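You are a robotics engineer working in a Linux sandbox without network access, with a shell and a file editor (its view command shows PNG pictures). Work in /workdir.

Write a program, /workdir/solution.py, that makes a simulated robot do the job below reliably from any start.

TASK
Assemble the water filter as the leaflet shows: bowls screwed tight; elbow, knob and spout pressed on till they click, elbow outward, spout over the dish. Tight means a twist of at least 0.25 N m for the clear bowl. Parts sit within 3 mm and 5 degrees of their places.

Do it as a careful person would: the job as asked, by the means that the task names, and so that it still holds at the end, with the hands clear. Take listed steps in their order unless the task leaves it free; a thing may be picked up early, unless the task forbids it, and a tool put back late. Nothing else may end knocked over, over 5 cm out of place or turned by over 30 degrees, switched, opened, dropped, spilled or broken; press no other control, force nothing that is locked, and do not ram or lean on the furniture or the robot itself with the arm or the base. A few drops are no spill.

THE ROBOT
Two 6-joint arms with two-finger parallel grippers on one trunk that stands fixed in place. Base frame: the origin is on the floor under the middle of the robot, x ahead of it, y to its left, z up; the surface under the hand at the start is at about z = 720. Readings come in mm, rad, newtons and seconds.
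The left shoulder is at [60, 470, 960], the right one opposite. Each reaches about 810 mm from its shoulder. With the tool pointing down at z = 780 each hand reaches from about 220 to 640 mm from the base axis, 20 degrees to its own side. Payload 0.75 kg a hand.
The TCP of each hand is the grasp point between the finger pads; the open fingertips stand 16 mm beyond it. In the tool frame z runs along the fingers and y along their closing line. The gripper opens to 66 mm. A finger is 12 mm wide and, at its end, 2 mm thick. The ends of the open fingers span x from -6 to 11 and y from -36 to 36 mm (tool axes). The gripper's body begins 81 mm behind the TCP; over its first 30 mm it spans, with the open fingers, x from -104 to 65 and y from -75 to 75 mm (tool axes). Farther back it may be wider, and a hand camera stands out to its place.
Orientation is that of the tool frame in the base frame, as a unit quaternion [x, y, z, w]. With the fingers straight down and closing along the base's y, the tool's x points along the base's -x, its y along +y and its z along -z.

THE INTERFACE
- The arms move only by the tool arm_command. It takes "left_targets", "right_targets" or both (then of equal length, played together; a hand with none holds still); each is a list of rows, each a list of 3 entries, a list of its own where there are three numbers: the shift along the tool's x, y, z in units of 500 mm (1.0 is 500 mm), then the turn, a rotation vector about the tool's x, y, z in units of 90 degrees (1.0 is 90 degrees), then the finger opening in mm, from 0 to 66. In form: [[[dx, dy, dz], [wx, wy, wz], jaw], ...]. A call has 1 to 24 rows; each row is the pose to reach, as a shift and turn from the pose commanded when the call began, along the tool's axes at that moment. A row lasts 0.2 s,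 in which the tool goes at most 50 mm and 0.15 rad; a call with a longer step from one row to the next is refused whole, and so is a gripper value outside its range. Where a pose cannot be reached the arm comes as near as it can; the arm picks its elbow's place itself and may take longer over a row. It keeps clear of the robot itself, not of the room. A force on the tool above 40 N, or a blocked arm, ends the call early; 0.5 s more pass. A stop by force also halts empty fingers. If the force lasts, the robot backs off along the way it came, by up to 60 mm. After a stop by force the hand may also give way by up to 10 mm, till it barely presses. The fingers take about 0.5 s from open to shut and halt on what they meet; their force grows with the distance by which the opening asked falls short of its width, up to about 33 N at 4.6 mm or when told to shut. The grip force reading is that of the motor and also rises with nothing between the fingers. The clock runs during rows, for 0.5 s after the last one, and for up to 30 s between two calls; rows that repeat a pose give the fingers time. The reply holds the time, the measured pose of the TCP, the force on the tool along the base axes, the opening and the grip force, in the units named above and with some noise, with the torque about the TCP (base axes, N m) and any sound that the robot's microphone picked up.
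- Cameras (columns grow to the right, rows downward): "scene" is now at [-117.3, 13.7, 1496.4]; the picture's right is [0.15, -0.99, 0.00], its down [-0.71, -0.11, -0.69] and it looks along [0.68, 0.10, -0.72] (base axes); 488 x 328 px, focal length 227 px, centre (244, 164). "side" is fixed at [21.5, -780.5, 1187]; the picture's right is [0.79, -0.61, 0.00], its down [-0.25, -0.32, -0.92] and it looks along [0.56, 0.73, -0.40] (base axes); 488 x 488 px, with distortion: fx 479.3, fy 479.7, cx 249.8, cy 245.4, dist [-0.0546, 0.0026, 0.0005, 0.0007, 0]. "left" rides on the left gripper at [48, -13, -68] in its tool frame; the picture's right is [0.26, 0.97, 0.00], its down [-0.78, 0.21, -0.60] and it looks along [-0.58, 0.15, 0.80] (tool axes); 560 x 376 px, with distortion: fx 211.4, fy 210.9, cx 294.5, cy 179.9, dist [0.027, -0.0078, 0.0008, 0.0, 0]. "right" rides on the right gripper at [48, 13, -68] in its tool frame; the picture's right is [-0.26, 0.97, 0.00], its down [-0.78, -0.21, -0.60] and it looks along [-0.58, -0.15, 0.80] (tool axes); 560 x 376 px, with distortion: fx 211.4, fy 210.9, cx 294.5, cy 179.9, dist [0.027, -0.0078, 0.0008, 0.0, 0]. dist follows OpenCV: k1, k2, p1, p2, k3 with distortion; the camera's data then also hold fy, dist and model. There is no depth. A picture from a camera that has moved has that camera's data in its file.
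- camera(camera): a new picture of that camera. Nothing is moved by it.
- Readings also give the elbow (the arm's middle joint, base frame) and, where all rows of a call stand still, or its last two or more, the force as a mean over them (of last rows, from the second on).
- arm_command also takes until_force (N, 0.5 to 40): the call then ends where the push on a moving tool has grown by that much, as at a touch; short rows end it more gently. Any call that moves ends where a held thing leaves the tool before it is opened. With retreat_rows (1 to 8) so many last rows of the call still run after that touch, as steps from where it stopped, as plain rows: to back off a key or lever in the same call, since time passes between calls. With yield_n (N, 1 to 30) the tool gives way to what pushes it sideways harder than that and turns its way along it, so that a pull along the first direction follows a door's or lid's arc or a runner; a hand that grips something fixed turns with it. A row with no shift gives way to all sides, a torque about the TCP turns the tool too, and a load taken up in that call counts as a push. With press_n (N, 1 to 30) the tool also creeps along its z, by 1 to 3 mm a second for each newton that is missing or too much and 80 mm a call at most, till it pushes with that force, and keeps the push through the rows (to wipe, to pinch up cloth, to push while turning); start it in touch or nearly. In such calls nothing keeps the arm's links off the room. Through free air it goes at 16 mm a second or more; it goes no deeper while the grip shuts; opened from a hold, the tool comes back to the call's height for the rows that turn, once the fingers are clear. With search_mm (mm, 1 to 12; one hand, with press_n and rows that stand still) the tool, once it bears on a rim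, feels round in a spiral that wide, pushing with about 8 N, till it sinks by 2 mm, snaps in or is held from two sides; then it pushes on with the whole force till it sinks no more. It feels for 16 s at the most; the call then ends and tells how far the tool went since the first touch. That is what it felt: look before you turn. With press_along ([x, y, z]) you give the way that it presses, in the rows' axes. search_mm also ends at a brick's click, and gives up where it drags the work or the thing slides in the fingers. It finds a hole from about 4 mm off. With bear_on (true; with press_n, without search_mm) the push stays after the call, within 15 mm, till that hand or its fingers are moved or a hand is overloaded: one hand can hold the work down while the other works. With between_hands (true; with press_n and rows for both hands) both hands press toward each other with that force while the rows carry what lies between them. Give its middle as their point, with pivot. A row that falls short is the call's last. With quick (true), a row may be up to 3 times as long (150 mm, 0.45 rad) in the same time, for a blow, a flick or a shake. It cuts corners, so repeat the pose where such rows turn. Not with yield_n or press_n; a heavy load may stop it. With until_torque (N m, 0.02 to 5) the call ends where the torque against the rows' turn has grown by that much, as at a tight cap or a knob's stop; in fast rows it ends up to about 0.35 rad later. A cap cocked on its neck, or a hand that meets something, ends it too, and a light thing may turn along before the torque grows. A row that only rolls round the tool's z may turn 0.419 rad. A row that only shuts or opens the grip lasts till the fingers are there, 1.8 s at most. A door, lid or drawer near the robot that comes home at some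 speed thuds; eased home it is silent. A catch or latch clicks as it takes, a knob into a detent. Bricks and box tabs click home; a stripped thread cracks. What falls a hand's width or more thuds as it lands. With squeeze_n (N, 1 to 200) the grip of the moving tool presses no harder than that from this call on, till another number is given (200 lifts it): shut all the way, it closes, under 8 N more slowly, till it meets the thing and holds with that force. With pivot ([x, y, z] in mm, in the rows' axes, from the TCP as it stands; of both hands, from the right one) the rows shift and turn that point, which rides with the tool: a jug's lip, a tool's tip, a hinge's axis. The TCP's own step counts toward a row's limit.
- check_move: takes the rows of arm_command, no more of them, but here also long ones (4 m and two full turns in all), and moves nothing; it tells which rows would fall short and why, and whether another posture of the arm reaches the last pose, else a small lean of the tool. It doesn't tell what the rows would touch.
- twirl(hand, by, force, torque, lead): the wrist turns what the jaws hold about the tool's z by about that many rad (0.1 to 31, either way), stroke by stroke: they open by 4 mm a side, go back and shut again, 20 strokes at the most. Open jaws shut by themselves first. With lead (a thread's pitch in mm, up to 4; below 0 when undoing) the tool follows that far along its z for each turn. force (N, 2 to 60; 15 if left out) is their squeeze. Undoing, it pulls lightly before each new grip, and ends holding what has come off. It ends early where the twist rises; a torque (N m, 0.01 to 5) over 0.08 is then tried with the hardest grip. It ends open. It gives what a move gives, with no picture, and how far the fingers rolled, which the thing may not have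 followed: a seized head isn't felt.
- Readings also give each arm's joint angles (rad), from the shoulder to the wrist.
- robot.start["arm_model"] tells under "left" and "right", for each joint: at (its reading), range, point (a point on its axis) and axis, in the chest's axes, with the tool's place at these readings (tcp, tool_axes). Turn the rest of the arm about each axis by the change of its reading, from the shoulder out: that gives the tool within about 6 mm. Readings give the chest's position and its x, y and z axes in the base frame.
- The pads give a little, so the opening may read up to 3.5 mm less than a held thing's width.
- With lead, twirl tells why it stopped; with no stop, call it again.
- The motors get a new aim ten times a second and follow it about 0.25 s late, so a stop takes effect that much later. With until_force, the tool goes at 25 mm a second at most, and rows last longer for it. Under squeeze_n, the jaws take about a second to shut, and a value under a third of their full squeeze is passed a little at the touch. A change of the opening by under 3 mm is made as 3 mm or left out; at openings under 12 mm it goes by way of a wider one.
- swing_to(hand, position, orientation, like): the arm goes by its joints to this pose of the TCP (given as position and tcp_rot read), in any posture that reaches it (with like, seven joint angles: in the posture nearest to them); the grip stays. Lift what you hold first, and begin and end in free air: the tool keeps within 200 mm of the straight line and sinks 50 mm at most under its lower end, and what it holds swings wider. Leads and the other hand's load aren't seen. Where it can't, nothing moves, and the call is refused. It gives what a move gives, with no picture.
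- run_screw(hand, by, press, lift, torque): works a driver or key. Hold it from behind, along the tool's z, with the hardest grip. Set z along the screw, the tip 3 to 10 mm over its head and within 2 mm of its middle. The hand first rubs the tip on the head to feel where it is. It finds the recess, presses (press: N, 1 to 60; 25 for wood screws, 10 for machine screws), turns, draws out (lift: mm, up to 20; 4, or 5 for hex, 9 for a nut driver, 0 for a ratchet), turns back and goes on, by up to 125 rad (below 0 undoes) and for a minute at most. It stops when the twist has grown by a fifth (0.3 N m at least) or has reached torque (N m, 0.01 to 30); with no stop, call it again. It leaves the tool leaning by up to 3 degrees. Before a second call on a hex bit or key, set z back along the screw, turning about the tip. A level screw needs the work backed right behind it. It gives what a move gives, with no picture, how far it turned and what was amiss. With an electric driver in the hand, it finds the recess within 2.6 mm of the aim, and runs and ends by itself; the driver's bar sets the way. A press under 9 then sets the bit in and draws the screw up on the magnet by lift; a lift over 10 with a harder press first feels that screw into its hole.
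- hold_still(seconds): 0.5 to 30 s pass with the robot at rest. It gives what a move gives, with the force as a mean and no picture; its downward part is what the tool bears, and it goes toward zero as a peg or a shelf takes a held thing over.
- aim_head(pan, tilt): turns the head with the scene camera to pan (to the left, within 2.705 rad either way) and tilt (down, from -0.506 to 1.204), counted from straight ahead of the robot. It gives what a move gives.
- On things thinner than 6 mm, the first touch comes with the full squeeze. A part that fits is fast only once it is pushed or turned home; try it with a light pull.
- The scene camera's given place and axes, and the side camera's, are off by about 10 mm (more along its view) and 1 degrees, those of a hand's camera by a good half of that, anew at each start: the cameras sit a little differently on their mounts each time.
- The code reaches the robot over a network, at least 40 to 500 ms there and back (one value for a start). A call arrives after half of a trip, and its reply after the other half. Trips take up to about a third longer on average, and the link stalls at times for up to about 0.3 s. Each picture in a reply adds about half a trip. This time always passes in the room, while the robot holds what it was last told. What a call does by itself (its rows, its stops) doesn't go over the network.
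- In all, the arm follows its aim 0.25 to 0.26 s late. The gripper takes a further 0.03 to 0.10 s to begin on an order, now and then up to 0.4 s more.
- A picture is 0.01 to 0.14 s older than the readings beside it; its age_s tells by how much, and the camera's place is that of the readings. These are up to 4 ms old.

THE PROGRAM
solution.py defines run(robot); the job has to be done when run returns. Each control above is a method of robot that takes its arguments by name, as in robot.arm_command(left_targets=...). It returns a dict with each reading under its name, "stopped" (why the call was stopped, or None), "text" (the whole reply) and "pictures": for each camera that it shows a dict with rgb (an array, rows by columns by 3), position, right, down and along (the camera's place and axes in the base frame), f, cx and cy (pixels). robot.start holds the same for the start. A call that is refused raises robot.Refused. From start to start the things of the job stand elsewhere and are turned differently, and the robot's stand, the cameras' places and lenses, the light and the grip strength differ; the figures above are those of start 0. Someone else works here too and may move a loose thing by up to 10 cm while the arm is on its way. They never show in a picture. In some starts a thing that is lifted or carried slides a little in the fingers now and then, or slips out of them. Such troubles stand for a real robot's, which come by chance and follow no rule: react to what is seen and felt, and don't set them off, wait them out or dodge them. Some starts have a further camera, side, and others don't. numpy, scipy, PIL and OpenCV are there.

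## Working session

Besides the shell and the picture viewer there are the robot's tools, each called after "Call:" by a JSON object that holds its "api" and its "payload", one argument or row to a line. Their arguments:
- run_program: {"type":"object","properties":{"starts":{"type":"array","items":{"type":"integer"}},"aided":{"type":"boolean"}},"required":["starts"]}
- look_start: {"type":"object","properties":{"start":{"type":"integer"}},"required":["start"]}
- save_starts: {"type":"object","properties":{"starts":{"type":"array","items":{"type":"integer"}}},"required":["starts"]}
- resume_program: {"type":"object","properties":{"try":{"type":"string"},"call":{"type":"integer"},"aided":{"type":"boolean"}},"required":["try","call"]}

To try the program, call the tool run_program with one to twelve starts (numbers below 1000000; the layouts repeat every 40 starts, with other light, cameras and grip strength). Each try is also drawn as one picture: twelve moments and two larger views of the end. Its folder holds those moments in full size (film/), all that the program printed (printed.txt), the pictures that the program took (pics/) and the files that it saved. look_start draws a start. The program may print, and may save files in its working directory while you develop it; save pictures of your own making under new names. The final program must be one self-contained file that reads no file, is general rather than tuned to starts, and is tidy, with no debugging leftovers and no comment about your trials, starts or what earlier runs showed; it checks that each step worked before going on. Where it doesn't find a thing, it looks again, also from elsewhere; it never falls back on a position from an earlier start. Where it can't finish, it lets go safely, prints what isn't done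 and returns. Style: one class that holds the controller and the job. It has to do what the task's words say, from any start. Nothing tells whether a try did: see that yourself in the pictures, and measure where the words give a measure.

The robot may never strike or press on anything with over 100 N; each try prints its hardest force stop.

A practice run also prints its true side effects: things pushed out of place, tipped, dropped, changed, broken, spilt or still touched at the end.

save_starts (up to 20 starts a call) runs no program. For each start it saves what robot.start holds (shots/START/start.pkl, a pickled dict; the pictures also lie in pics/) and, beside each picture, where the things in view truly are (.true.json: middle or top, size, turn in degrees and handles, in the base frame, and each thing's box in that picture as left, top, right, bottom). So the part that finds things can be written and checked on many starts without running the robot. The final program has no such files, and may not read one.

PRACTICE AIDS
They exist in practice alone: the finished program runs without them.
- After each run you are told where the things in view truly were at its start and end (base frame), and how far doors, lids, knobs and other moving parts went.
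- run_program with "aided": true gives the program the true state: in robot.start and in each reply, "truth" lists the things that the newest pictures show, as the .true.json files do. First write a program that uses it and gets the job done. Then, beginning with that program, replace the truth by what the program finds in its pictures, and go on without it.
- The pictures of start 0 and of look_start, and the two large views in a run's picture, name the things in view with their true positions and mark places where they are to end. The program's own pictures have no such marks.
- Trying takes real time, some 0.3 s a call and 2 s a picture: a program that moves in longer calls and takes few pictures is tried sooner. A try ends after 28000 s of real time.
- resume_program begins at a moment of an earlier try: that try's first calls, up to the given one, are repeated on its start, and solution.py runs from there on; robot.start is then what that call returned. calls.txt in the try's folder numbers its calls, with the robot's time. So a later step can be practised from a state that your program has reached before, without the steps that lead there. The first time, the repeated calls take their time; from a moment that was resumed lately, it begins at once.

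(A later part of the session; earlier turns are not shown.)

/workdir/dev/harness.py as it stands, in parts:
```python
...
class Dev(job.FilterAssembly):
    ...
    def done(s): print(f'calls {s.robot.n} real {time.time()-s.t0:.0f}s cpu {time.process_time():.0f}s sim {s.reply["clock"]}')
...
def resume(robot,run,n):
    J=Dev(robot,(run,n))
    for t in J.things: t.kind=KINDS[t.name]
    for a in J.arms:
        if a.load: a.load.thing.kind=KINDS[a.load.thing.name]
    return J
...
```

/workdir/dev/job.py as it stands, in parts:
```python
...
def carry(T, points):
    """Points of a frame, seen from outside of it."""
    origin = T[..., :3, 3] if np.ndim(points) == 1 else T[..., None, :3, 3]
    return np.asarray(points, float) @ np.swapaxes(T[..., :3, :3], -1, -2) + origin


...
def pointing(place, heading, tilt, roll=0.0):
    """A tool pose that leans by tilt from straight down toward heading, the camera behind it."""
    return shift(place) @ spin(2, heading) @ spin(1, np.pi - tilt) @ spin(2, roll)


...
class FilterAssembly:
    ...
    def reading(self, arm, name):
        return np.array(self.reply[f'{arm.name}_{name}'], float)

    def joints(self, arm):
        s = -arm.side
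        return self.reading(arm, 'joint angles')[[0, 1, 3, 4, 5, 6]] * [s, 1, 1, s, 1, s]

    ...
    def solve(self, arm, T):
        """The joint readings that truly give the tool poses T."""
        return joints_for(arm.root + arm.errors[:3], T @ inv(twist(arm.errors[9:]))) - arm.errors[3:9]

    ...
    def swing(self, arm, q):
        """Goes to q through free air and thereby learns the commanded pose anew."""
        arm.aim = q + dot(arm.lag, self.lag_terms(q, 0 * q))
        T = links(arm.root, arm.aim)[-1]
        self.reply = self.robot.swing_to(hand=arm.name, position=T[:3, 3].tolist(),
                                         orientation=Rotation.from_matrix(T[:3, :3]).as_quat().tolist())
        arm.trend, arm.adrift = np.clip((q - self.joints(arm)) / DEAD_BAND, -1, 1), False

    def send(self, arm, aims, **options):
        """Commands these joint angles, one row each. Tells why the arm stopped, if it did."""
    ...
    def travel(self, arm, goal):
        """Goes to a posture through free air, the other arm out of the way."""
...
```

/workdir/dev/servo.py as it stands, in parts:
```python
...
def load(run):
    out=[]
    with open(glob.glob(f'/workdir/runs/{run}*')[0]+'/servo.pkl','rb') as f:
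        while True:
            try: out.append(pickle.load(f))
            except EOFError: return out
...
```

View /workdir/start0/pics/000_scene.png

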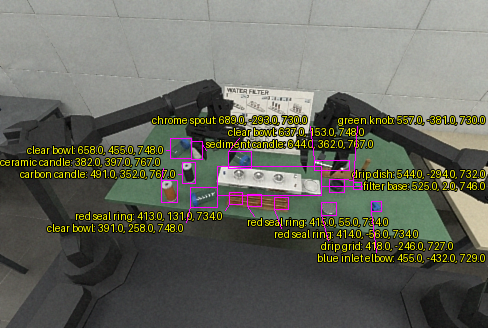

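```bash
cd /workdir && ls runs/014_start12 runs/014_start12/ov | head -80; cat runs/014_start12/log.txt | cut -c1-260; cat dev/servo.py dev/ov.py dev/show.py dev/sheet.py
```

```text
runs/014_start12:
calls.txt
calls_dev.txt
film
film.png
log.txt
ov
pics
printed.txt
servo.pkl
solution.py
state120.pkl
state147.pkl
state152.pkl
state90.pkl

runs/014_start12/ov:
0076_close.jpg
0078_close.jpg
0083_held.jpg
0085_base.jpg
0085_held.jpg
0091_held.jpg
0095_base.jpg
0099_close.jpg
0101_close.jpg
0108_held.jpg
0110_base.jpg
0110_held.jpg
0121_held.jpg
0125_base.jpg
0127_close.jpg
0129_close.jpg
0135_held.jpg
0137_base.jpg
0137_held.jpg
0148_held.jpg
0152_base.jpg
#72 ring 2.52 left 0.00
#76 close ring 0.98 79 [1.24 1.54 0.14 -0.18 -0.37 0.01]
#78 close ring 0.99 71 [-0.38 0.73 -0.32 -0.12 -0.04 -0.00]
#80 settled 1 [-0.23 0.23 0.35 0.17 -0.10 -0.00]
#81 gripped [3.5] [30.5]
#83 held ring 0.79 42 [-1.92 -1.19 0.59 -0.10 1.00 0.00] [3.5]
#83 taken tcp [-108.4 100.0 62.9] load [-112.9 -8.1 22.8 -0.16 0.74 0.23] F [1.20 0.00 -3.0] M [-0.07 0.00 -0.03] w [3.5] [29.9] 
#85 held ring 0.69 37 [-0.28 -0.39 -0.20 1.36 -0.66 -0.02] [3.5]
#85 base 0.75 64 [1.06 0.77 0.58 -0.12 -0.06 0.05]
#90 settled 3 [0.20 0.08 1.22 0.00 -0.26 -0.11]
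#90 hover tcp [-13.6 113.4 58.0] load [0.72 0.74 17.1 -0.20 0.15 -44.3] F [4.2 -3.4 -0.70] M [0.03 0.04 -0.06] w [3.5] [29.8] 
#90 checkpoint hover
#91 held ring 0.65 35 [0.32 0.48 0.37 -2.37 -0.14 0.00] [3.5]
#94   truth red seal ring [1.00 134.0 39.0] -131.00 19 [745.0, 774.0]
#94   truth red seal ring [-109.0 36.0 14.0] -87.00 0 [732.0, 736.0]
#94   truth red seal ring [-111.0 -49.0 14.0] -90.00 0 [732.0, 736.0]
#94   truth filter base [0.00 0.00 26.0] -90.00 0 [720.0, 772.0]
#95 base 0.87 87 [-0.42 -0.26 0.22 0.08 -0.11 -0.04]
#95 ring 2.60 right 0.00
#99 close ring 0.96 75 [0.25 1.02 -0.07 0.07 0.35 0.00]
#101 close ring 0.99 69 [0.28 -0.04 0.29 -0.23 0.09 0.01]
#105 settled 3 [-0.12 -0.30 4.8 -0.54 -0.23 0.54]
#106 gripped [3.5] [29.5]
#108 held ring 0.73 37 [-2.15 1.03 0.61 -0.37 0.57 0.01] [3.5]
#108 taken tcp [-106.4 65.1 60.4] load [-110.2 -8.3 23.8 -0.39 0.90 0.43] F [0.20 -1.10 -1.80] M [0.04 -0.04 0.01] w [3.5] [30.5] 
#110 held ring 0.59 30 [0.23 0.40 0.35 0.15 1.68 -0.01] [3.5]
#110 base 0.66 50 [-0.48 -0.91 -0.83 -0.02 0.06 0.01]
#120 settled 7 [6.1 7.0 12.5 1.45 -1.55 0.40]
#120 hover tcp [-26.4 22.9 42.2] load [-6.5 -7.9 4.7 1.17 2.51 134.3] F [-1.80 -2.20 8.2] M [-0.16 0.00 -0.02] w [3.8] [30.0] 
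#120 checkpoint hover
#121 held ring 0.53 27 [-0.74 0.69 3.9 -6.0 3.6 -0.07] [3.8]
#124   truth red seal ring [3.0 135.0 39.0] -128.00 19 [744.0, 774.0]
#124   truth red seal ring [-5.0 39.0 41.0] 49.00 24 [746.0, 776.0]
#124   truth red seal ring [-111.0 -49.0 14.0] -90.00 0 [732.0, 736.0]
#124   truth filter base [2.00 2.00 26.0] -90.00 0 [720.0, 772.0]
#125 base 0.85 79 [1.78 1.49 -1.01 -0.01 0.09 -0.07]
#125 ring 2.38 right 0.00
#127 close ring 0.97 76 [0.15 0.73 0.27 0.11 -0.07 0.00]
#129 close ring 0.96 68 [-0.01 0.13 0.17 -0.01 0.19 0.00]
#132 settled 2 [0.37 -0.31 2.07 -0.23 -0.06 0.15]
#133 gripped [3.5] [30.1]
#135 held ring 0.80 41 [-1.71 0.98 0.42 0.51 0.87 -0.00] [3.5]
#135 taken tcp [-107.5 -22.4 64.6] load [-111.2 -8.7 25.6 0.52 1.06 0.02] F [-0.10 0.10 -2.00] M [-0.01 -0.11 0.04] w [3.5] [29.9] 
#137 held ring 0.65 34 [0.11 -0.21 0.10 0.81 -0.77 -0.00] [3.5]
#137 base 0.68 56 [1.70 2.13 -0.63 0.16 0.16 -0.03]
#147 settled 7 [1.44 -1.48 3.8 -0.07 0.60 -0.31]
#147 hover tcp [-16.3 -15.7 51.7] load [0.31 3.5 13.4 0.05 -0.51 45.1] F [-3.5 -0.80 2.80] M [-0.08 0.06 -0.02] w [3.5] [30.4] 
#147 checkpoint hover
#148 held ring 0.77 41 [-0.34 0.77 2.05 -6.9 -0.53 -0.02] [3.5]
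#151   truth red seal ring [4.0 135.0 39.0] -127.00 19 [744.0, 774.0]
#151   truth red seal ring [2.00 47.0 39.0] 55.00 19 [744.0, 774.0]
#151   truth red seal ring [1.00 -39.0 39.0] -55.00 20 [744.0, 775.0]
#151   truth filter base [3.0 1.00 26.0] -90.00 0 [720.0, 772.0]
#152 base 0.93 113 [2.15 1.92 -0.10 0.06 0.12 -0.11]
#152 checkpoint rings
import sys,glob,pickle,numpy as np
def load(run):
    out=[]
    with open(glob.glob(f'/workdir/runs/{run}*')[0]+'/servo.pkl','rb') as f:
        while True:
            try: out.append(pickle.load(f))
            except EOFError: return out
if __name__=='__main__':
    f=lambda v:' '.join(f'{x*1000:5.0f}' for x in v)
    for d in load(sys.argv[1]):
        if int(sys.argv[2])<=d['n']<=int(sys.argv[3]): print(d['n'],d['arm'][0],'want',f(d['goal']-d['q0']),'| cmd',f(d['aim1']-d['aim0']),'| left',f(d['goal']-d['q1']),'| lag',f(d['aim1']-d['q1']))
import sys,glob,cv2,re
from sheet import sheet
run=glob.glob(f'/workdir/runs/{sys.argv[1]}*')[0]; F=sorted(glob.glob(run+'/ov/*')); sel=sys.argv[2]
if re.fullmatch(r'[\d,-]+',sel):
    N=[n for p in sel.split(',') for n in range(int(p.split('-')[0]),int(p.split('-')[-1])+1)]; F=[f for f in F if int(f.split('/')[-1][:4]) in N]
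else: F=[f for f in F if re.search(sel,f.split('/')[-1])]
sc=float(sys.argv[3]) if len(sys.argv)>3 else 0.4; cols=int(sys.argv[4]) if len(sys.argv)>4 else 3
I=[cv2.imread(f)[...,::-1] for f in F[:24]]
if len(sys.argv)>5: x,y,w,h=map(int,sys.argv[5].split(',')); I=[i[y:y+h,x:x+w] for i in I]
sheet(I,'/workdir/tmp/s.png',cols=cols,scale=sc,rot=False,labels=[f.split('/')[-1][:-4] for f in F])
from job import *
from sheet import sheet
np.set_printoptions(precision=2,suppress=True,linewidth=220)
def draw(V,fits=(),scale=2,box=None,k=0,mask=False):
    "fits: fit results (k = index of this view in the fit) or (form, pose)"
    rgb=V.rgb*110
    if mask: rgb=rgb+(V.free==0)[...,None]*np.array([60,0,0])
    im=cv2.resize(np.clip(rgb,0,255).astype(np.uint8),None,fx=scale,fy=scale,interpolation=cv2.INTER_CUBIC); allp=[]
    for F in fits:
        if isinstance(F,tuple): T=inv(V.pose)@F[1]; E=find_edges(V,F[0],T,2)
        else: T=inv(V.pose)@F.pose; E=F.edges[k]
        if not len(E.points): continue
        uv=project(V,carry(T,E.points)); r=dot(E.normal,E.at-uv); allp.append(uv)
        for p,w,e in zip(uv,E.weight,r):
            cv2.circle(im,tuple(((p+0.5)*scale*16-8).astype(int)),8 if scale<3 else 16,(255,255,0) if w>0 and abs(e)<1.2 else (255,0,255),-1,cv2.LINE_AA,4)
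    if box is not None:
        if len(box)==2: c=(allp[0].min(0)+allp[0].max(0))/2 if allp else V.centre; box=(c[0]-box[0]/2,c[1]-box[1]/2,*box)
        x,y,w,h=box; x=int(np.clip(x,0,V.rgb.shape[1]-w)); y=int(np.clip(y,0,V.rgb.shape[0]-h)); im=im[int(y*scale):int((y+h)*scale),int(x*scale):int((x+w)*scale)]
    return im
def ortho(v,o,eu,ev,ur,vr,k=2,g=20,frame_=None):
    "plane o+u*eu+v*ev; k px per mm; grid g"
    U,W=np.meshgrid(np.arange(ur[0],ur[1],np.sign(ur[1]-ur[0])/k),np.arange(vr[0],vr[1],np.sign(vr[1]-vr[0])/k)); P=np.asarray(o,float)+U[...,None]*eu+W[...,None]*ev
    Q=carry(inv(v.pose),P); im=(np.clip(sample(v.rgb,project(v,Q))/1.8,0,1)**0.7*255*(Q[...,2:]>5)).astype(np.uint8); l=im.copy()
    for u in range(int(min(ur))//g*g+g,int(max(ur)),g): x=int(abs(u-ur[0])*k); cv2.line(l,(x,0),(x,9999),(255,255,0),1); cv2.putText(im,str(u),(x-10,im.shape[0]-4),0,0.33,(255,255,0))
    for w in range(int(min(vr))//g*g+g,int(max(vr)),g): y=int(abs(w-vr[0])*k); cv2.line(l,(0,y),(9999,y),(255,255,0),1); cv2.putText(im,str(w),(0,y-2),0,0.33,(255,255,0))
    return cv2.addWeighted(im,0.75,l,0.25,0)
import sys,pickle,numpy as np,cv2
def sheet(ims,out,cols=4,scale=1.0,rot=True,labels=None):
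    T=[]
    for i,im in enumerate(ims):
        im=np.ascontiguousarray(im[::-1,::-1] if rot else im)
        if scale!=1: im=cv2.resize(im,None,fx=scale,fy=scale,interpolation=cv2.INTER_CUBIC if scale>1 else cv2.INTER_AREA)
        im=im.copy(); cv2.putText(im,str(i if labels is None else labels[i]),(3,16),0,0.5,(255,255,0),1); T.append(im)
    h=max(t.shape[0] for t in T); w=max(t.shape[1] for t in T); rows=(len(T)+cols-1)//cols
    W=np.zeros((rows*h,min(cols,len(T))*w,3),np.uint8)
    for i,t in enumerate(T): W[i//cols*h:i//cols*h+t.shape[0],i%cols*w:i%cols*w+t.shape[1]]=t
    cv2.imwrite(out,W[...,::-1])
if __name__=='__main__':
    d=pickle.load(open(sys.argv[1]+'/data.pkl','rb'))['shots']
    idx=eval(sys.argv[2]) if len(sys.argv)>2 and sys.argv[2]!='all' else range(len(d))
    sheet([d[i]['pic']['rgb'] for i in idx],'/workdir/tmp/s.png',cols=int(sys.argv[4]) if len(sys.argv)>4 else 4,scale=float(sys.argv[3]) if len(sys.argv)>3 else 0.8,labels=list(idx))
```

```bash
cd /workdir/dev && python3 ov.py 014 91,121,148,152 0.7 2 && python3 servo.py 014 72 152
```

```text
73 r want  -838  -651   542   -31   100  -175 | cmd  -852  -660   549   -30   108  -186 | left    -2     8    -1     2    -3     3 | lag    -7   -13    -2    -2    -1     0
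75 l want -1160   950  -550    -1  -264 -1031 | cmd -1169   948  -557    -0  -266 -1038 | left     1     4    -0    -1     1    -2 | lag    -4    -4   -17    -3    -3    -8
77 l want     3    52    21     4   -76    -3 | cmd    15    52    37     8   -76    -3 | left    -2    -5     0     1    -1     3 | lag     6    -9    -2     2    -4    -5
79 l want    -1    43     7     1   -58     3 | cmd   -10    43     7     1   -58    14 | left    -1    -1    -0    -3    -2     1 | lag    -4    -9    -2    -2    -6     7
80 l want     0     0     0    -7    -3     5 | cmd     0    -0    -0   -11    -3     5 | left     0     0     0    -0     1    -0 | lag    -4    -9    -2    -5    -4     7
82 l want    -0   -79    -3     0    83    -0 | cmd    -0  -100   -19     0    88    -1 | left    -0    -6     4     0    -2    -2 | lag    -4   -36   -15    -0     2    -2
84 l want   159   125  -277     2   141   946 | cmd   158   153  -279     3   141   951 | left    -2    -2     4    -1    -4     3 | lag    -7   -10   -13    -0    -2     7
86 l want    11     4   -11   -29    14    23 | cmd    23     4   -11   -32    14    23 | left     1     4    -9    -3    12    -3 | lag     6    -6   -22    -7    10     3
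87 l want     1    26    -4    -3   -15    -3 | cmd     1    26    -4    -3   -20   -14 | left    -1    -4    10     4    -8     2 | lag     5   -10   -11    -3    -3    -5
88 l want     0     0     2     1     1     3 | cmd     0     0    17     3     3    14 | left    -2    -2     0     5     3     0 | lag     3   -12     4     4     2     6
89 l want     0     0    -4    -0     7     4 | cmd     0    -0   -18    -1    10     4 | left     2    -3     4    -6   -11    -1 | lag     5   -15    -7    -3    -7     5
90 l want     0    -6     8    -1   -15    -4 | cmd     0   -26    23    -2   -20   -15 | left     0    -1    -4     1     6     1 | lag     5   -37     5    -3    -5    -4
93 l want     3   -85   -32     1   118    -1 | cmd     3   -85   -48     4   122    -1 | left     5    -7     6    -1   -11     1 | lag     9   -42    -8    -1    -5    -3
96 l want   986 -1048   852    31    60    58 | cmd   985 -1026   858    33    66    66 | left    -2     0     2     3    -3    -3 | lag     5   -19    -0     4    -2     1
98 r want  1205  1120  -884    51  -126  1037 | cmd  1213  1116  -895    53  -125  1040 | left    -6     5    -6     4     4    -7 | lag    -0    -4   -25     5     1     0
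100 r want    -8    60    -6    10   -49   -11 | cmd   -19    59    -6    10   -49   -20 | left     3    -2     6    -1     1     1 | lag    -8    -7   -19     4     3    -7
102 r want     3    47    -2    -1   -35     1 | cmd    14    47    -2    -4   -35     4 | left     3    -5     9    -6    -3     8 | lag     6   -12   -10    -4    -1     3
103 r want     0    -4     6     3    -0     1 | cmd     0   -24    26     5    -0     4 | left     0    -4    -3     1    -4     1 | lag     6   -36     7    -1    -5     8
104 r want     0     0     0     1   -13     1 | cmd     0    -0    -0     1   -13     3 | left     0     0    -7     1    -2     1 | lag     6   -36    -0    -0    -7    10
105 r want     0     0     0     1   -13     1 | cmd     0    -0    -0     1   -13     1 | left     0     0     0    -0     2    -9 | lag     6   -36    -0    -0    -5     1
107 r want     0   -72    -1    -0    73     1 | cmd     0   -72   -21    -1    78     1 | left     0    -4     3     1     4     1 | lag     4   -38   -19    -1     2     2
109 r want  -161    82  -188    -4   119 -2515 | cmd  -171   111  -190    -6   119 -2520 | left     1    -9    18     0    -5    -0 | lag    -5   -18    -3    -3    -3    -3
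111 r want   -11   -16    35    31   -21   -20 | cmd   -11   -36    54    36   -25   -20 | left    -2    -2   -18     3     5    -6 | lag    -7   -40    -2     5    -2    -9
112 r want    -2    19   -14     3   -20    -7 | cmd    -2    39   -32     3   -20    -7 | left    -0     9     7    -1    -3     1 | lag    -7   -11   -13     4    -5    -8
113 r want     0     9     6    -1    -1     1 | cmd     0     9    25    -2    -1     3 | left     0     7     1     1     5     3 | lag    -7    -4     7     4     0    -3
114 r want     0     8     0     1     6     2 | cmd     0     8     0     3    10     8 | left     1    10    -5    -2    11     2 | lag    -6     5     2     4    15     5
115 r want     0     7     0     1     6     0 | cmd     0     7     0     1     6     0 | left     0     8     0    -1     4     0 | lag    -6    14     2     3    19     6
116 r want     0     8     0    -1     4     0 | cmd     0     8     0    -3     4     0 | left     0     3    10    -1    -6    -2 | lag    -6    17    12     1    13     4
117 r want     0     0     0    -1    11    -1 | cmd     0     0     0    -3    11    -4 | left     0     0     0    -1    11    -1 | lag    -6    17    12    -3    24    -0
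118 r want     0     0     0    -1    11    -1 | cmd     0     0     0    -1    11    -4 | left     0    -2     4    -1     5    -1 | lag    -6    15    16    -4    30    -5
119 r want     0     0     0    -1     9    -1 | cmd     0     0     0    -1     9    -2 | left    -1   -12   -16     8   -13     3 | lag    -7     3     0     4    17    -3
120 r want     0     0     0     5   -47     4 | cmd     0    -0    -0    10   -51    12 | left     1    -3   -12    -6   -23    -5 | lag    -6    -0   -12     3   -10     0
123 r want    -4   -70   -52    -2   122     2 | cmd    -4   -90   -71    -5   126     2 | left     2   -14    -1    -3    17     8 | lag    -4   -33   -32    -4    11     6
126 r want   101  -332   672   -48  -379  2457 | cmd   110  -327   704   -48  -393  2457 | left    -1    -2    -4     2     5     1 | lag     4   -30    -4    -2     2     7
128 r want    -1    56     4     2   -64     2 | cmd    -4    77     4     5   -64     2 | left    -1     2     1     2    -4    -3 | lag    -0    -7    -3     3    -2     4
130 r want    -2    56    -3     5   -52    -7 | cmd    -9    56   -21     6   -52   -15 | left     0    -2     9    -5    -5     2 | lag    -7    -9   -12    -1    -7    -3
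131 r want     0     0     6    -4    -0     1 | cmd     0     0    24    -8    -0     6 | left     0    -1    -6     3     7     1 | lag    -7   -10     0    -2    -1     4
132 r want     0     0     0     3    -7     1 | cmd     0    -0    -0     7    -7     5 | left     0     0     0    -3     0    -1 | lag    -7   -10     0    -1    -0     6
134 r want     0   -83    -2    -0    85     1 | cmd     0  -104   -20    -1    89     1 | left     4     1    -1    -0    -2    -1 | lag    -3   -30   -19    -2     1     5
136 r want  -136   159  -332   -13   158  -917 | cmd  -138   181  -332   -15   155  -924 | left    -2    -7    16     1   -13    -4 | lag    -7   -16    -3    -2   -15    -6
138 r want     2    15   -23    -9    19     6 | cmd    13    15   -23   -10    23    15 | left     2     6   -13    -0    15     2 | lag     6   -10   -16    -3     4     5
139 r want     2    29    -9    -1   -12     3 | cmd     2    29    -9    -1   -16     3 | left     2    -1    10     3   -12    -4 | lag     8   -11    -7     0   -12     1
140 r want     0     0     6    10    -8    -8 | cmd     0     0    24    14    -8   -17 | left     0     2     1     4    -1     5 | lag     8    -9    12     8   -13    -4
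141 r want     0     0     0     4     4     4 | cmd     0     0     0     4     8    12 | left     2     2    -2     3     8     4 | lag    10    -7    10    11    -1     9
142 r want     0     0     0     8     6    -1 | cmd     0     0     0     8     6    -3 | left     1     0     0     1     6    -1 | lag    11    -7    10    13     5     6
143 r want     0     0     0     4     6    -2 | cmd     0     0     0     4     6    -9 | left     0     0     0     4     6    -2 | lag    11    -7    10    17    11    -3
144 r want     0     0     0     4     6    -2 | cmd     0     0     0     4     6    -2 | left    -3     0    -7   -10    -8    -2 | lag     8    -7     3     7     3    -5
145 r want     0     0     0   -18   -19     3 | cmd     0    -0    -0   -22   -24    11 | left    -2     0    -8   -10    -2     4 | lag     6    -7    -5    -7    -3     7
146 r want     0     0     0   -16   -15     7 | cmd     0    -0    -0   -16   -15     7 | left    -5    -2     0     2    -6    -3 | lag     1    -9    -5    -5    -9     4
147 r want     0     0     0   -12    -8     8 | cmd     0    -0    -0   -12    -8     8 | left    -2    -2     0    -5     2     3 | lag    -1   -11    -5   -10    -7     7
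150 r want     2   -90   -25     1   115    -1 | cmd     2  -111   -43     5   119    -6 | left     7    -7    10     6    -2    -3 | lag    -4   -40   -12     1    -2    -1
```

View /workdir/tmp/s.png

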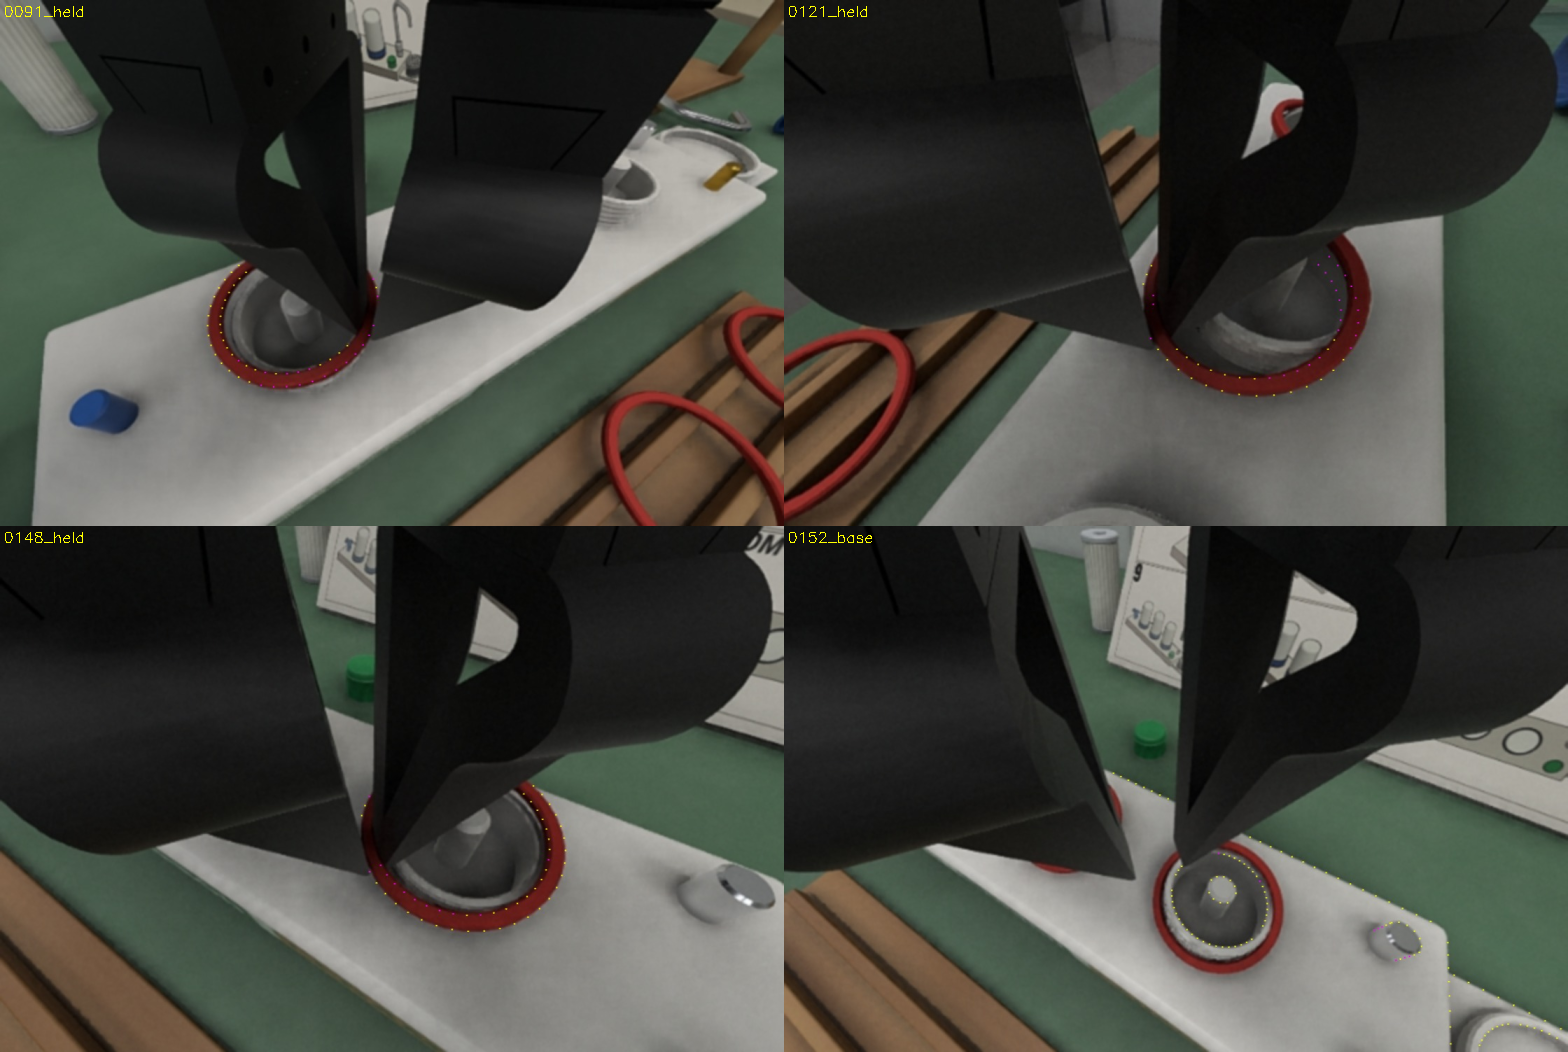

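```bash
cd /workdir && cat > solution.py <<'EOF'
import sys; sys.path.insert(0,'/workdir/dev')
from harness import *
def run(robot):
    J=resume(robot,'012_start12',72); a=J.arms[0]
    T=pointing(carry(J.base,[0,133,170.]),-0.7,0.0)
    J.travel(a,J.solve(a,T)); J.swing(a,J.joints(a)); L=[]
    def go(tag,dq,n=1,hold=0):
        aims=a.aim+np.r_[np.linspace(0,1,n+1)[1:],np.ones(hold)][:,None]*np.array(dq)*1e-3
        J.send(a,aims); L.append((tag,a.aim.copy(),J.joints(a),J.reading(a,'position'),J.reading(a,'wrist_force'),J.reply['clock']))
    for i in range(3): go('still',np.zeros(6))
    for j in (2,4,1,0):
        e=np.eye(6)[j]
        for s in (1,-1):
            for i in range(9): go(f'j{j}',5*s*e)
    for s in (1,-1):
        for i in range(6):
            go('diag',s*np.array([0,20,-7,0,-13,0]),2); go('still',np.zeros(6))
    pickle.dump(L,open('id.pkl','wb')); print(J.reply['left_joint angles'],J.reply['left_position']); J.done()
EOF
```

```text
(no output)
```

Call:
{"api": "resume_program", "payload": {
  "try": "012_start12",
  "call": 72,
  "aided": true
}}

```text
start 12: the program ran to its end; ended at 200 s after 103 calls; force stops 0; side effects: none; picture: runs/015_start12/film.png
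truly, at the start (base frame, mm): red seal ring middle [314.0, 77.0, 734.0], turned -90.0 degrees; sediment candle middle [712.0, 183.0, 767.0], turned 48.0 degrees; red seal ring middle [316.0, -12.0, 734.0], turned -87.0 degrees; carbon candle middle [295.0, 240.0, 767.0], turned -64.0 degrees; red seal ring middle [314.0, -97.0, 734.0], turned -90.0 degrees; ceramic candle middle [273.0, 389.0, 767.0], turned -40.0 degrees; drip dish middle [626.0, -417.0, 732.0], turned 41.0 degrees; drip grid middle [316.0, -265.0, 727.0], turned -118.0 degrees; clear bowl middle [416.0, 263.0, 748.0], turned 90.0 degrees; clear bowl middle [472.0, 399.0, 748.0], turned -40.0 degrees; clear bowl middle [517.0, 267.0, 748.0], turned -166.0 degrees; blue inlet elbow middle [402.0, -372.0, 729.0], turned -49.0 degrees; green knob middle [536.0, 13.0, 730.0], turned -168.0 degrees; chrome spout middle [502.0, -356.0, 730.0], turned -140.0 degrees; filter base middle [425.0, -48.0, 746.0], turned -90.0 degrees; leaflet middle [715.0, -89.0, 853.0], turned -94.0 degrees
truly, at the end (base frame, mm): red seal ring middle [314.0, 77.0, 734.0], turned -90.0 degrees; sediment candle middle [712.0, 183.0, 767.0], turned 48.0 degrees; red seal ring middle [316.0, -12.0, 734.0], turned -87.0 degrees; carbon candle middle [295.0, 240.0, 767.0], turned -64.0 degrees; red seal ring middle [314.0, -97.0, 734.0], turned -90.0 degrees; ceramic candle middle [273.0, 389.0, 767.0], turned -40.0 degrees; drip dish middle [626.0, -417.0, 732.0], turned 41.0 degrees; drip grid middle [316.0, -265.0, 727.0], turned -118.0 degrees; clear bowl middle [416.0, 263.0, 748.0], turned 90.0 degrees; clear bowl middle [472.0, 399.0, 748.0], turned -40.0 degrees; clear bowl middle [517.0, 267.0, 748.0], turned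 -166.0 degrees; blue inlet elbow middle [402.0, -372.0, 729.0], turned -49.0 degrees; green knob middle [536.0, 13.0, 730.0], turned -168.0 degrees; chrome spout middle [502.0, -356.0, 730.0], turned -140.0 degrees; filter base middle [425.0, -48.0, 746.0], turned -90.0 degrees; leaflet middle [715.0, -89.0, 853.0], turned -94.0 degrees
[0.799, 0.728, 0.0, 1.045, -0.002, 1.417, 0.126] [428.4, 91.2, 884.1]
calls 175 real 60s cpu 0s sim 199.6
```

```bash
cd /workdir && cat > dev/idshow.py <<'EOF'
import pickle,sys,glob,numpy as np
L=pickle.load(open(glob.glob(f'/workdir/runs/{sys.argv[1]}*')[0]+'/id.pkl','rb'))
f=lambda v:' '.join(f'{x:4.0f}' for x in v)
for p,d in zip(L,L[1:]):
    print(f'{d[0]:6}','cmd',f(1e3*(d[1]-p[1])),'| got',f(1e3*(d[2]-p[2])),'| lag',f(1e3*(d[1]-d[2])),'| dp',' '.join(f'{x:5.1f}' for x in d[3]-p[3]),'| F',f(d[4]))
EOF
python3 dev/idshow.py 015
```

```text
still  cmd    0    0    0    0    0    0 | got    0    0    2    0    0    0 | lag    1  -18  -10   -1    1   -1 | dp   0.0   0.0  -0.1 | F    1   -1    0
still  cmd    0    0    0    0    0    0 | got    0    0    0    0    0    0 | lag    1  -18  -10   -1    1   -1 | dp   0.0   0.0   0.0 | F    0   -1    0
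j2     cmd    0    0    5    0    0    0 | got    0    0    4   -2    2    0 | lag    1  -18   -9    1   -1   -1 | dp  -1.3   1.3  -1.2 | F   -2   -0    1
j2     cmd    0    0    5    0    0    0 | got    0    0    3    0   -3    0 | lag    1  -18   -7    1    2   -1 | dp  -0.1   0.0  -0.8 | F    2   -3    0
j2     cmd    0    0    5    0    0    0 | got    0    0    5    0    0    0 | lag    1  -18   -7    1    2   -1 | dp  -0.8   0.6  -1.2 | F    2   -1    0
j2     cmd    0    0    5    0    0    0 | got    2    0    9    2   -4    0 | lag   -1  -18  -11   -1    6   -1 | dp  -1.2   1.9  -2.7 | F    3   -2    0
j2     cmd    0    0    5    0    0    0 | got    0    0    2    0    5    0 | lag   -1  -18   -8   -1    1   -1 | dp  -1.0   0.8  -0.4 | F    1    0    0
j2     cmd    0    0    5    0    0    0 | got    0    0    9    0   -7    0 | lag   -1  -18  -12   -1    8   -1 | dp  -0.3   0.5  -2.3 | F    2   -3    0
j2     cmd    0    0    5    0    0    0 | got    0    0    0   -2    6    0 | lag   -1  -18   -7    1    2   -1 | dp  -0.8   0.7   0.1 | F    1   -2    0
j2     cmd    0    0    5    0    0    0 | got    0    0    3    0    7    0 | lag   -1  -18   -5    1   -5   -1 | dp  -1.3   1.9  -0.7 | F   -3    2    0
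j2     cmd    0    0    5    0    0    0 | got    0    0    5    2   -6    0 | lag   -1  -18   -5   -1    1   -1 | dp  -0.7   0.4  -1.7 | F    2   -2    1
j2     cmd    0    0   -5    0    0    0 | got    0    0    0    0    2    0 | lag   -1  -18  -10   -1   -1   -1 | dp  -0.2   0.2  -0.1 | F   -1    0   -1
j2     cmd    0    0   -5    0    0    0 | got    0    0    0    0    0    0 | lag   -1  -18  -15   -1   -1   -1 | dp   0.1  -0.1   0.0 | F   -3    2   -0
j2     cmd    0    0   -5    0    0    0 | got    0    0   -7    3    2    0 | lag   -1  -18  -13   -4   -3   -1 | dp   1.4  -0.4   1.6 | F   -2    3   -0
j2     cmd    0    0   -5    0    0    0 | got   -2    0   -3   -3   -2    0 | lag    1  -18  -15   -1   -1   -1 | dp   0.2  -1.6   1.3 | F   -4    3   -1
j2     cmd    0    0   -5    0    0    0 | got    2    0  -14    0    7    0 | lag   -1  -18   -6   -1   -8   -1 | dp   1.7  -1.4   3.6 | F   -2    2    0
j2     cmd    0    0   -5    0    0    0 | got    0    0    0   -2   -3    0 | lag   -1  -18  -11    1   -5   -1 | dp   0.7  -0.7   0.2 | F   -3    4    0
j2     cmd    0    0   -5    0    0    0 | got    0    0   -5    5    0    0 | lag   -1  -18  -11   -4   -5   -1 | dp   1.3  -0.3   1.1 | F   -2    2    0
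j2     cmd    0    0   -5    0    0    0 | got   -2    0    0   -3   -6    0 | lag    1  -18  -16   -1    1   -1 | dp   0.3  -1.2  -0.1 | F   -1    0    0
j2     cmd    0    0   -5    0    0    0 | got    2    0  -11    0    7    0 | lag   -1  -18  -10   -1   -6   -1 | dp   0.8  -1.1   2.8 | F   -2    2   -0
j4     cmd    0    0    0    0    5    0 | got    0    0    0   -2    0    0 | lag   -1  -18  -10    1   -1   -1 | dp   0.1   0.0   0.2 | F   -2    2   -1
j4     cmd    0    0    0    0    5    0 | got    0    0    0    2    2    0 | lag   -1  -18  -10   -1    2   -1 | dp   0.0   0.2   0.0 | F   -0    1   -1
j4     cmd    0    0    0    0    5    0 | got    0    0    0    1    2    0 | lag   -1  -18  -10   -2    5   -1 | dp  -0.2   0.5   0.0 | F    3   -1    1
j4     cmd    0    0    0    0    5    0 | got    0    0    0   -1    9    0 | lag   -1  -18  -10   -1    1   -1 | dp  -1.2   1.0   0.1 | F   -2    0   -1
j4     cmd    0    0    0    0    5    0 | got    0    0    0    0    5    0 | lag   -1  -18  -10   -1    1   -1 | dp  -0.6   0.6   0.2 | F   -2    2   -1
j4     cmd    0    0    0    0    5    0 | got    0    0    0    0    5    0 | lag   -1  -18  -10   -1    1   -1 | dp  -1.1   1.0   0.3 | F   -1    1   -1
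j4     cmd    0    0    0    0    5    0 | got    0    0    0    1    4    0 | lag   -1  -18  -10   -2    2   -1 | dp   0.0   0.7   0.1 | F   -1    0   -1
j4     cmd    0    0    0    0    5    0 | got   -2    0    0    0    3    0 | lag    1  -18  -10   -2    4   -1 | dp  -0.9   0.5  -0.2 | F    1   -2   -0
j4     cmd    0    0    0    0    5    0 | got    0    0    2    0    0    0 | lag    1  -18  -12   -2    9   -1 | dp  -0.5   0.4  -0.6 | F    3   -2    0
j4     cmd    0    0    0    0   -5    0 | got    0    0    0    0    0    0 | lag    1  -18  -12   -2    4   -1 | dp   0.0   0.0   0.0 | F    1    0   -0
j4     cmd    0    0    0    0   -5    0 | got    0    0    0    0    4    0 | lag    1  -18  -12   -2   -5   -1 | dp  -0.4   0.4   0.1 | F   -2    1   -1
j4     cmd    0    0    0    0   -5    0 | got    0    0   -4    0    0    0 | lag    1  -18   -8   -2  -10   -1 | dp   1.0  -0.8   1.1 | F   -2    2   -1
j4     cmd    0    0    0    0   -5    0 | got    0    0    0   -1  -16    0 | lag    1  -18   -8   -1    1   -1 | dp   1.8  -2.2  -0.1 | F    2   -2    1
j4     cmd    0    0    0    0   -5    0 | got    0    0    0    1    2    0 | lag    1  -18   -8   -2   -6   -1 | dp  -0.2   0.1   0.0 | F   -2    2   -1
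j4     cmd    0    0    0    0   -5    0 | got    0    2   -3    0    0    0 | lag    1  -20   -5   -2  -11   -1 | dp   0.4  -0.4   0.4 | F   -3    4    0
j4     cmd    0    0    0    0   -5    0 | got    0    0    0   -5   -9    0 | lag    1  -20   -5    3   -7   -1 | dp   0.9  -2.0  -0.1 | F   -1   -0    0
j4     cmd    0    0    0    0   -5    0 | got    0   -2    0    5  -12    0 | lag    1  -18   -5   -2   -0   -1 | dp   2.1  -0.9   0.0 | F    2   -1    0
j4     cmd    0    0    0    0   -5    0 | got    0    2    0    0    0    0 | lag    1  -20   -5   -2   -5   -1 | dp   0.0   0.0  -0.1 | F   -2    1   -1
j1     cmd    0    5    0    0    0    0 | got    0    0    0   -1   -2    0 | lag    1  -15   -5   -1   -3   -1 | dp   0.2  -0.4   0.0 | F   -3    3    0
j1     cmd    0    5    0    0    0    0 | got    0    0    0    0   -5    0 | lag    1  -10   -5   -1    2   -1 | dp   0.7  -0.9  -0.1 | F   -1   -0    1
j1     cmd    0    5    0    0    0    0 | got    0    5    2    1   -2    0 | lag    1  -10   -7   -2    4   -1 | dp   0.0   0.2  -2.9 | F    0    0    0
j1     cmd    0    5    0    0    0    0 | got    0    7   -2   -3    5    0 | lag    1  -12   -5    1   -1   -1 | dp  -1.2   0.9  -4.3 | F   -3    1    0
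j1     cmd    0    5    0    0    0    0 | got    0    9    0    2    2    0 | lag    1  -16   -5   -1   -3   -1 | dp  -0.8   0.8  -3.9 | F   -4    4    0
j1     cmd    0    5    0    0    0    0 | got    0    0    0    0   -4    0 | lag    1  -11   -5   -1    1   -1 | dp   0.6  -0.5  -0.2 | F   -1    1    0
j1     cmd    0    5    0    0    0    0 | got    0    7    0    0    2    0 | lag    1  -13   -5   -1   -1   -1 | dp  -0.1   0.4  -3.2 | F   -2    3    0
j1     cmd    0    5    0    0    0    0 | got    0    2    0    1   -2    0 | lag    1  -10   -5   -2    1   -1 | dp   0.1   0.1  -1.5 | F   -0    1    0
j1     cmd    0    5    0    0    0    0 | got    0    3    2    0   -3    0 | lag    1   -8   -7   -2    4   -1 | dp   0.2   0.0  -1.5 | F    1    0    1
j1     cmd    0   -5    0    0    0    0 | got    0    0    0    0    2    0 | lag    1  -13   -7   -2    2   -1 | dp  -0.4   0.5  -0.2 | F   -1    2    1
j1     cmd    0   -5    0    0    0    0 | got    0    0    0    0    5    0 | lag    1  -18   -7   -2   -3   -1 | dp  -0.9   0.6   0.0 | F   -2    2   -0
j1     cmd    0   -5    0    0    0    0 | got    0    0    0    0   -2    0 | lag    1  -23   -7   -2   -1   -1 | dp   0.3  -0.4   0.0 | F    0    1   -0
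j1     cmd    0   -5    0    0    0    0 | got    0    0   -2    0    4    0 | lag    1  -28   -5   -2   -5   -1 | dp  -0.4   0.3   0.0 | F   -1    1   -1
j1     cmd    0   -5    0    0    0    0 | got    0    0    2    0   -6    0 | lag    1  -33   -7   -2    1   -1 | dp   0.6  -0.4  -0.1 | F    2   -3    0
j1     cmd    0   -5    0    0    0    0 | got    0    0    0    0    2    0 | lag    1  -38   -7   -2   -1   -1 | dp  -0.2   0.2   0.1 | F    3   -3   -1
j1     cmd    0   -5    0    0    0    0 | got    0    0   -2    0    5    0 | lag    1  -43   -5   -2   -6   -1 | dp  -0.6   0.7   0.4 | F    0   -0   -2
j1     cmd    0   -5    0    0    0    0 | got    0   -5    0    0    0    0 | lag    1  -43   -5   -2   -6   -1 | dp   0.5  -0.2   2.7 | F    2   -2   -2
j1     cmd    0   -5    0    0    0    0 | got    0   -5    0    2    0    0 | lag    1  -43   -5   -4   -6   -1 | dp   0.3  -0.4   2.7 | F    0   -1   -2
j0     cmd    5    0    0    0    0    0 | got    0   -2   -2   -3    0    2 | lag    6  -41   -3   -1   -6   -3 | dp   0.0  -0.6   1.3 | F    3   -4   -2
j0     cmd    5    0    0    0    0    0 | got    7   -4    0   -2   -1    0 | lag    4  -37   -3    1   -5   -3 | dp   2.4   1.4   1.1 | F    4   -4   -0
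j0     cmd    5    0    0    0    0    0 | got    2    0    0    0    0    0 | lag    7  -37   -3    1   -5   -3 | dp   1.2   1.0   0.3 | F    2   -3   -1
j0     cmd    5    0    0    0    0    0 | got    5    0    0    0    0    0 | lag    7  -37   -3    1   -5   -3 | dp   1.7   1.7   0.1 | F    1   -2   -1
j0     cmd    5    0    0    0    0    0 | got    6    0    0    0    0    0 | lag    6  -37   -3    1   -5   -3 | dp   2.0   1.9   0.3 | F    3   -3   -0
j0     cmd    5    0    0    0    0    0 | got    3    0    0    0   -4    0 | lag    8  -37   -3    1   -1   -3 | dp   1.8   1.2  -0.1 | F    4   -5   -0
j0     cmd    5    0    0    0    0    0 | got    7   -3    4    0   -2    0 | lag    6  -34   -7    1    1   -3 | dp   2.0   2.0   0.5 | F    5   -4   -0
j0     cmd    5    0    0    0    0    0 | got    5    0    1    3   -1    0 | lag    6  -34   -8   -2    2   -3 | dp   2.3   2.4  -0.2 | F    4   -5   -1
j0     cmd    5    0    0    0    0    0 | got    4   -2    6    0   -4    0 | lag    7  -32  -14   -2    6   -3 | dp   1.5   2.6  -0.2 | F    4   -4   -0
j0     cmd   -5    0    0    0    0    0 | got    2   -2    0    0    0    0 | lag    0  -30  -14   -2    6   -3 | dp   0.0   0.1   0.3 | F    4   -5   -0
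j0     cmd   -5    0    0    0    0    0 | got    0    0    0    0    0   -2 | lag   -5  -30  -14   -2    6   -1 | dp  -0.1   0.1   0.2 | F    3   -3   -2
j0     cmd   -5    0    0    0    0    0 | got   -4    0    0    0    0    0 | lag   -6  -30  -14   -2    6   -1 | dp  -0.5  -0.9   0.0 | F    1   -2   -1
j0     cmd   -5    0    0    0    0    0 | got   -3    0    0    0    0    0 | lag   -8  -30  -14   -2    6   -1 | dp  -1.7  -1.4   0.1 | F    1   -1   -1
j0     cmd   -5    0    0    0    0    0 | got   -7   -1    0    0    0    0 | lag   -6  -29  -14   -2    6   -1 | dp  -2.6  -2.8   0.1 | F    3   -4   -2
j0     cmd   -5    0    0    0    0    0 | got    0    0   -2   -5    7    0 | lag  -11  -29  -12    3   -1   -1 | dp  -1.3  -0.7   1.0 | F   -1    1   -3
j0     cmd   -5    0    0    0    0    0 | got  -11    0    0    4    4    0 | lag   -5  -29  -12   -1   -5   -1 | dp  -3.2  -2.4   0.3 | F    0    0   -2
j0     cmd   -5    0    0    0    0    0 | got   -3    0    0    0   -4    0 | lag   -7  -29  -12   -1   -1   -1 | dp  -1.2  -1.9   0.1 | F   -0    1   -1
j0     cmd   -5    0    0    0    0    0 | got   -4    0    0    0   -3    0 | lag   -8  -29  -12   -1    2   -1 | dp  -1.2  -2.0   0.1 | F    1   -1   -2
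diag   cmd    0   20   -7    0  -13    0 | got   -2    0    0    0  -11    0 | lag   -6   -9  -19   -1   -0   -1 | dp   1.6  -2.0   0.1 | F   -4    4   -0
still  cmd    0    0    0    0    0    0 | got    0    0   -2    0   -2    0 | lag   -6   -9  -17   -1    2   -1 | dp   0.0  -0.2   0.0 | F   -3    4   -1
diag   cmd    0   20   -7    0  -13    0 | got    0   15   -3    0  -13    0 | lag   -6   -4  -21   -1    2   -1 | dp   1.7  -1.8  -7.7 | F   -4    4    1
still  cmd    0    0    0    0    0    0 | got    0    0    0    0    0    0 | lag   -6   -4  -21   -1    2   -1 | dp   0.2  -0.3   0.0 | F   -4    3    1
diag   cmd    0   20   -7    0  -13    0 | got    0   19   -2    0  -16    0 | lag   -6   -3  -26   -1    5   -1 | dp   1.1  -1.2  -9.2 | F   -3    4   -0
still  cmd    0    0    0    0    0    0 | got    0    2   -2    0    0    0 | lag   -6   -5  -24   -1    5   -1 | dp   0.2  -0.4  -0.5 | F   -3    4   -1
diag   cmd    0   20   -7    0  -13    0 | got    0   23  -10    0  -12    0 | lag   -6   -8  -21   -1    4   -1 | dp   1.9  -2.0  -9.8 | F   -4    3    1
still  cmd    0    0    0    0    0    0 | got    0    0    0    0    0    0 | lag   -6   -8  -21   -1    4   -1 | dp   0.1  -0.2   0.1 | F   -3    3   -0
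diag   cmd    0   20   -7    0  -13    0 | got    0   19   -7    0  -11    0 | lag   -6   -7  -21   -1    2   -1 | dp   1.4  -1.5  -8.5 | F   -3    4    1
still  cmd    0    0    0    0    0    0 | got    0    0    0    0    0    0 | lag   -6   -7  -21   -1    2   -1 | dp   0.1  -0.1   0.0 | F   -3    3    1
diag   cmd    0   20   -7    0  -13    0 | got   -1   19   -9    0  -12    0 | lag   -5   -6  -19   -1    1   -1 | dp   1.7  -2.2  -7.8 | F   -4    4    0
still  cmd    0    0    0    0    0    0 | got    0    0   -2    0    0    0 | lag   -5   -6  -17   -1    1   -1 | dp   0.1  -0.2  -0.1 | F   -4    4    0
diag   cmd    0  -20    7    0   13    0 | got    0    0    2    0    5    0 | lag   -5  -26  -12   -1    9   -1 | dp  -0.9   1.0   0.0 | F    3   -3   -1
still  cmd    0    0    0    0    0    0 | got    0    0    0    0    0    0 | lag   -5  -26  -12   -1    9   -1 | dp  -0.1   0.0   0.1 | F    3   -3   -0
diag   cmd    0  -20    7    0   13    0 | got    0   -8    4    0   14    0 | lag   -5  -38   -9   -1    8   -1 | dp  -1.8   1.7   4.3 | F    5   -5    0
still  cmd    0    0    0    0    0    0 | got    0   -2    0    0    2    0 | lag   -5  -36   -9   -1    6   -1 | dp  -0.1   0.1   0.6 | F    4   -3   -1
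diag   cmd    0  -20    7    0   13    0 | got    0  -21    8    0   10    0 | lag   -5  -35  -10   -1    9   -1 | dp  -1.7   1.5   8.8 | F    5   -5   -2
still  cmd    0    0    0    0    0    0 | got    0    0    2    0    0    0 | lag   -5  -35  -12   -1    9   -1 | dp  -0.2   0.1   0.1 | F    5   -4   -1
diag   cmd    0  -20    7    0   13    0 | got    0  -19    3    0   14    0 | lag   -5  -36   -8   -1    8   -1 | dp  -1.8   1.8   9.0 | F    4   -5   -1
still  cmd    0    0    0    0    0    0 | got    0   -2    2    0    2    0 | lag   -5  -34  -10   -1    6   -1 | dp  -0.2   0.1   0.1 | F    4   -4   -1
diag   cmd    0  -20    7    0   13    0 | got    0  -16    4    0   10    0 | lag   -5  -38   -7   -1    9   -1 | dp  -1.4   1.4   8.1 | F    4   -5   -1
still  cmd    0    0    0    0    0    0 | got    0    0    0    0    0    0 | lag   -5  -38   -7   -1    9   -1 | dp  -0.1   0.0   0.1 | F    4   -5   -1
diag   cmd    0  -20    7    0   13    0 | got    0  -22    8    0   14    0 | lag   -5  -36   -8   -1    8   -1 | dp  -1.9   2.0   9.7 | F    4   -6   -1
still  cmd    0    0    0    0    0    0 | got    0   -2    0    0    2    0 | lag   -5  -34   -8   -1    6   -1 | dp  -0.2   0.1   0.1 | F    5   -3   -1
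```

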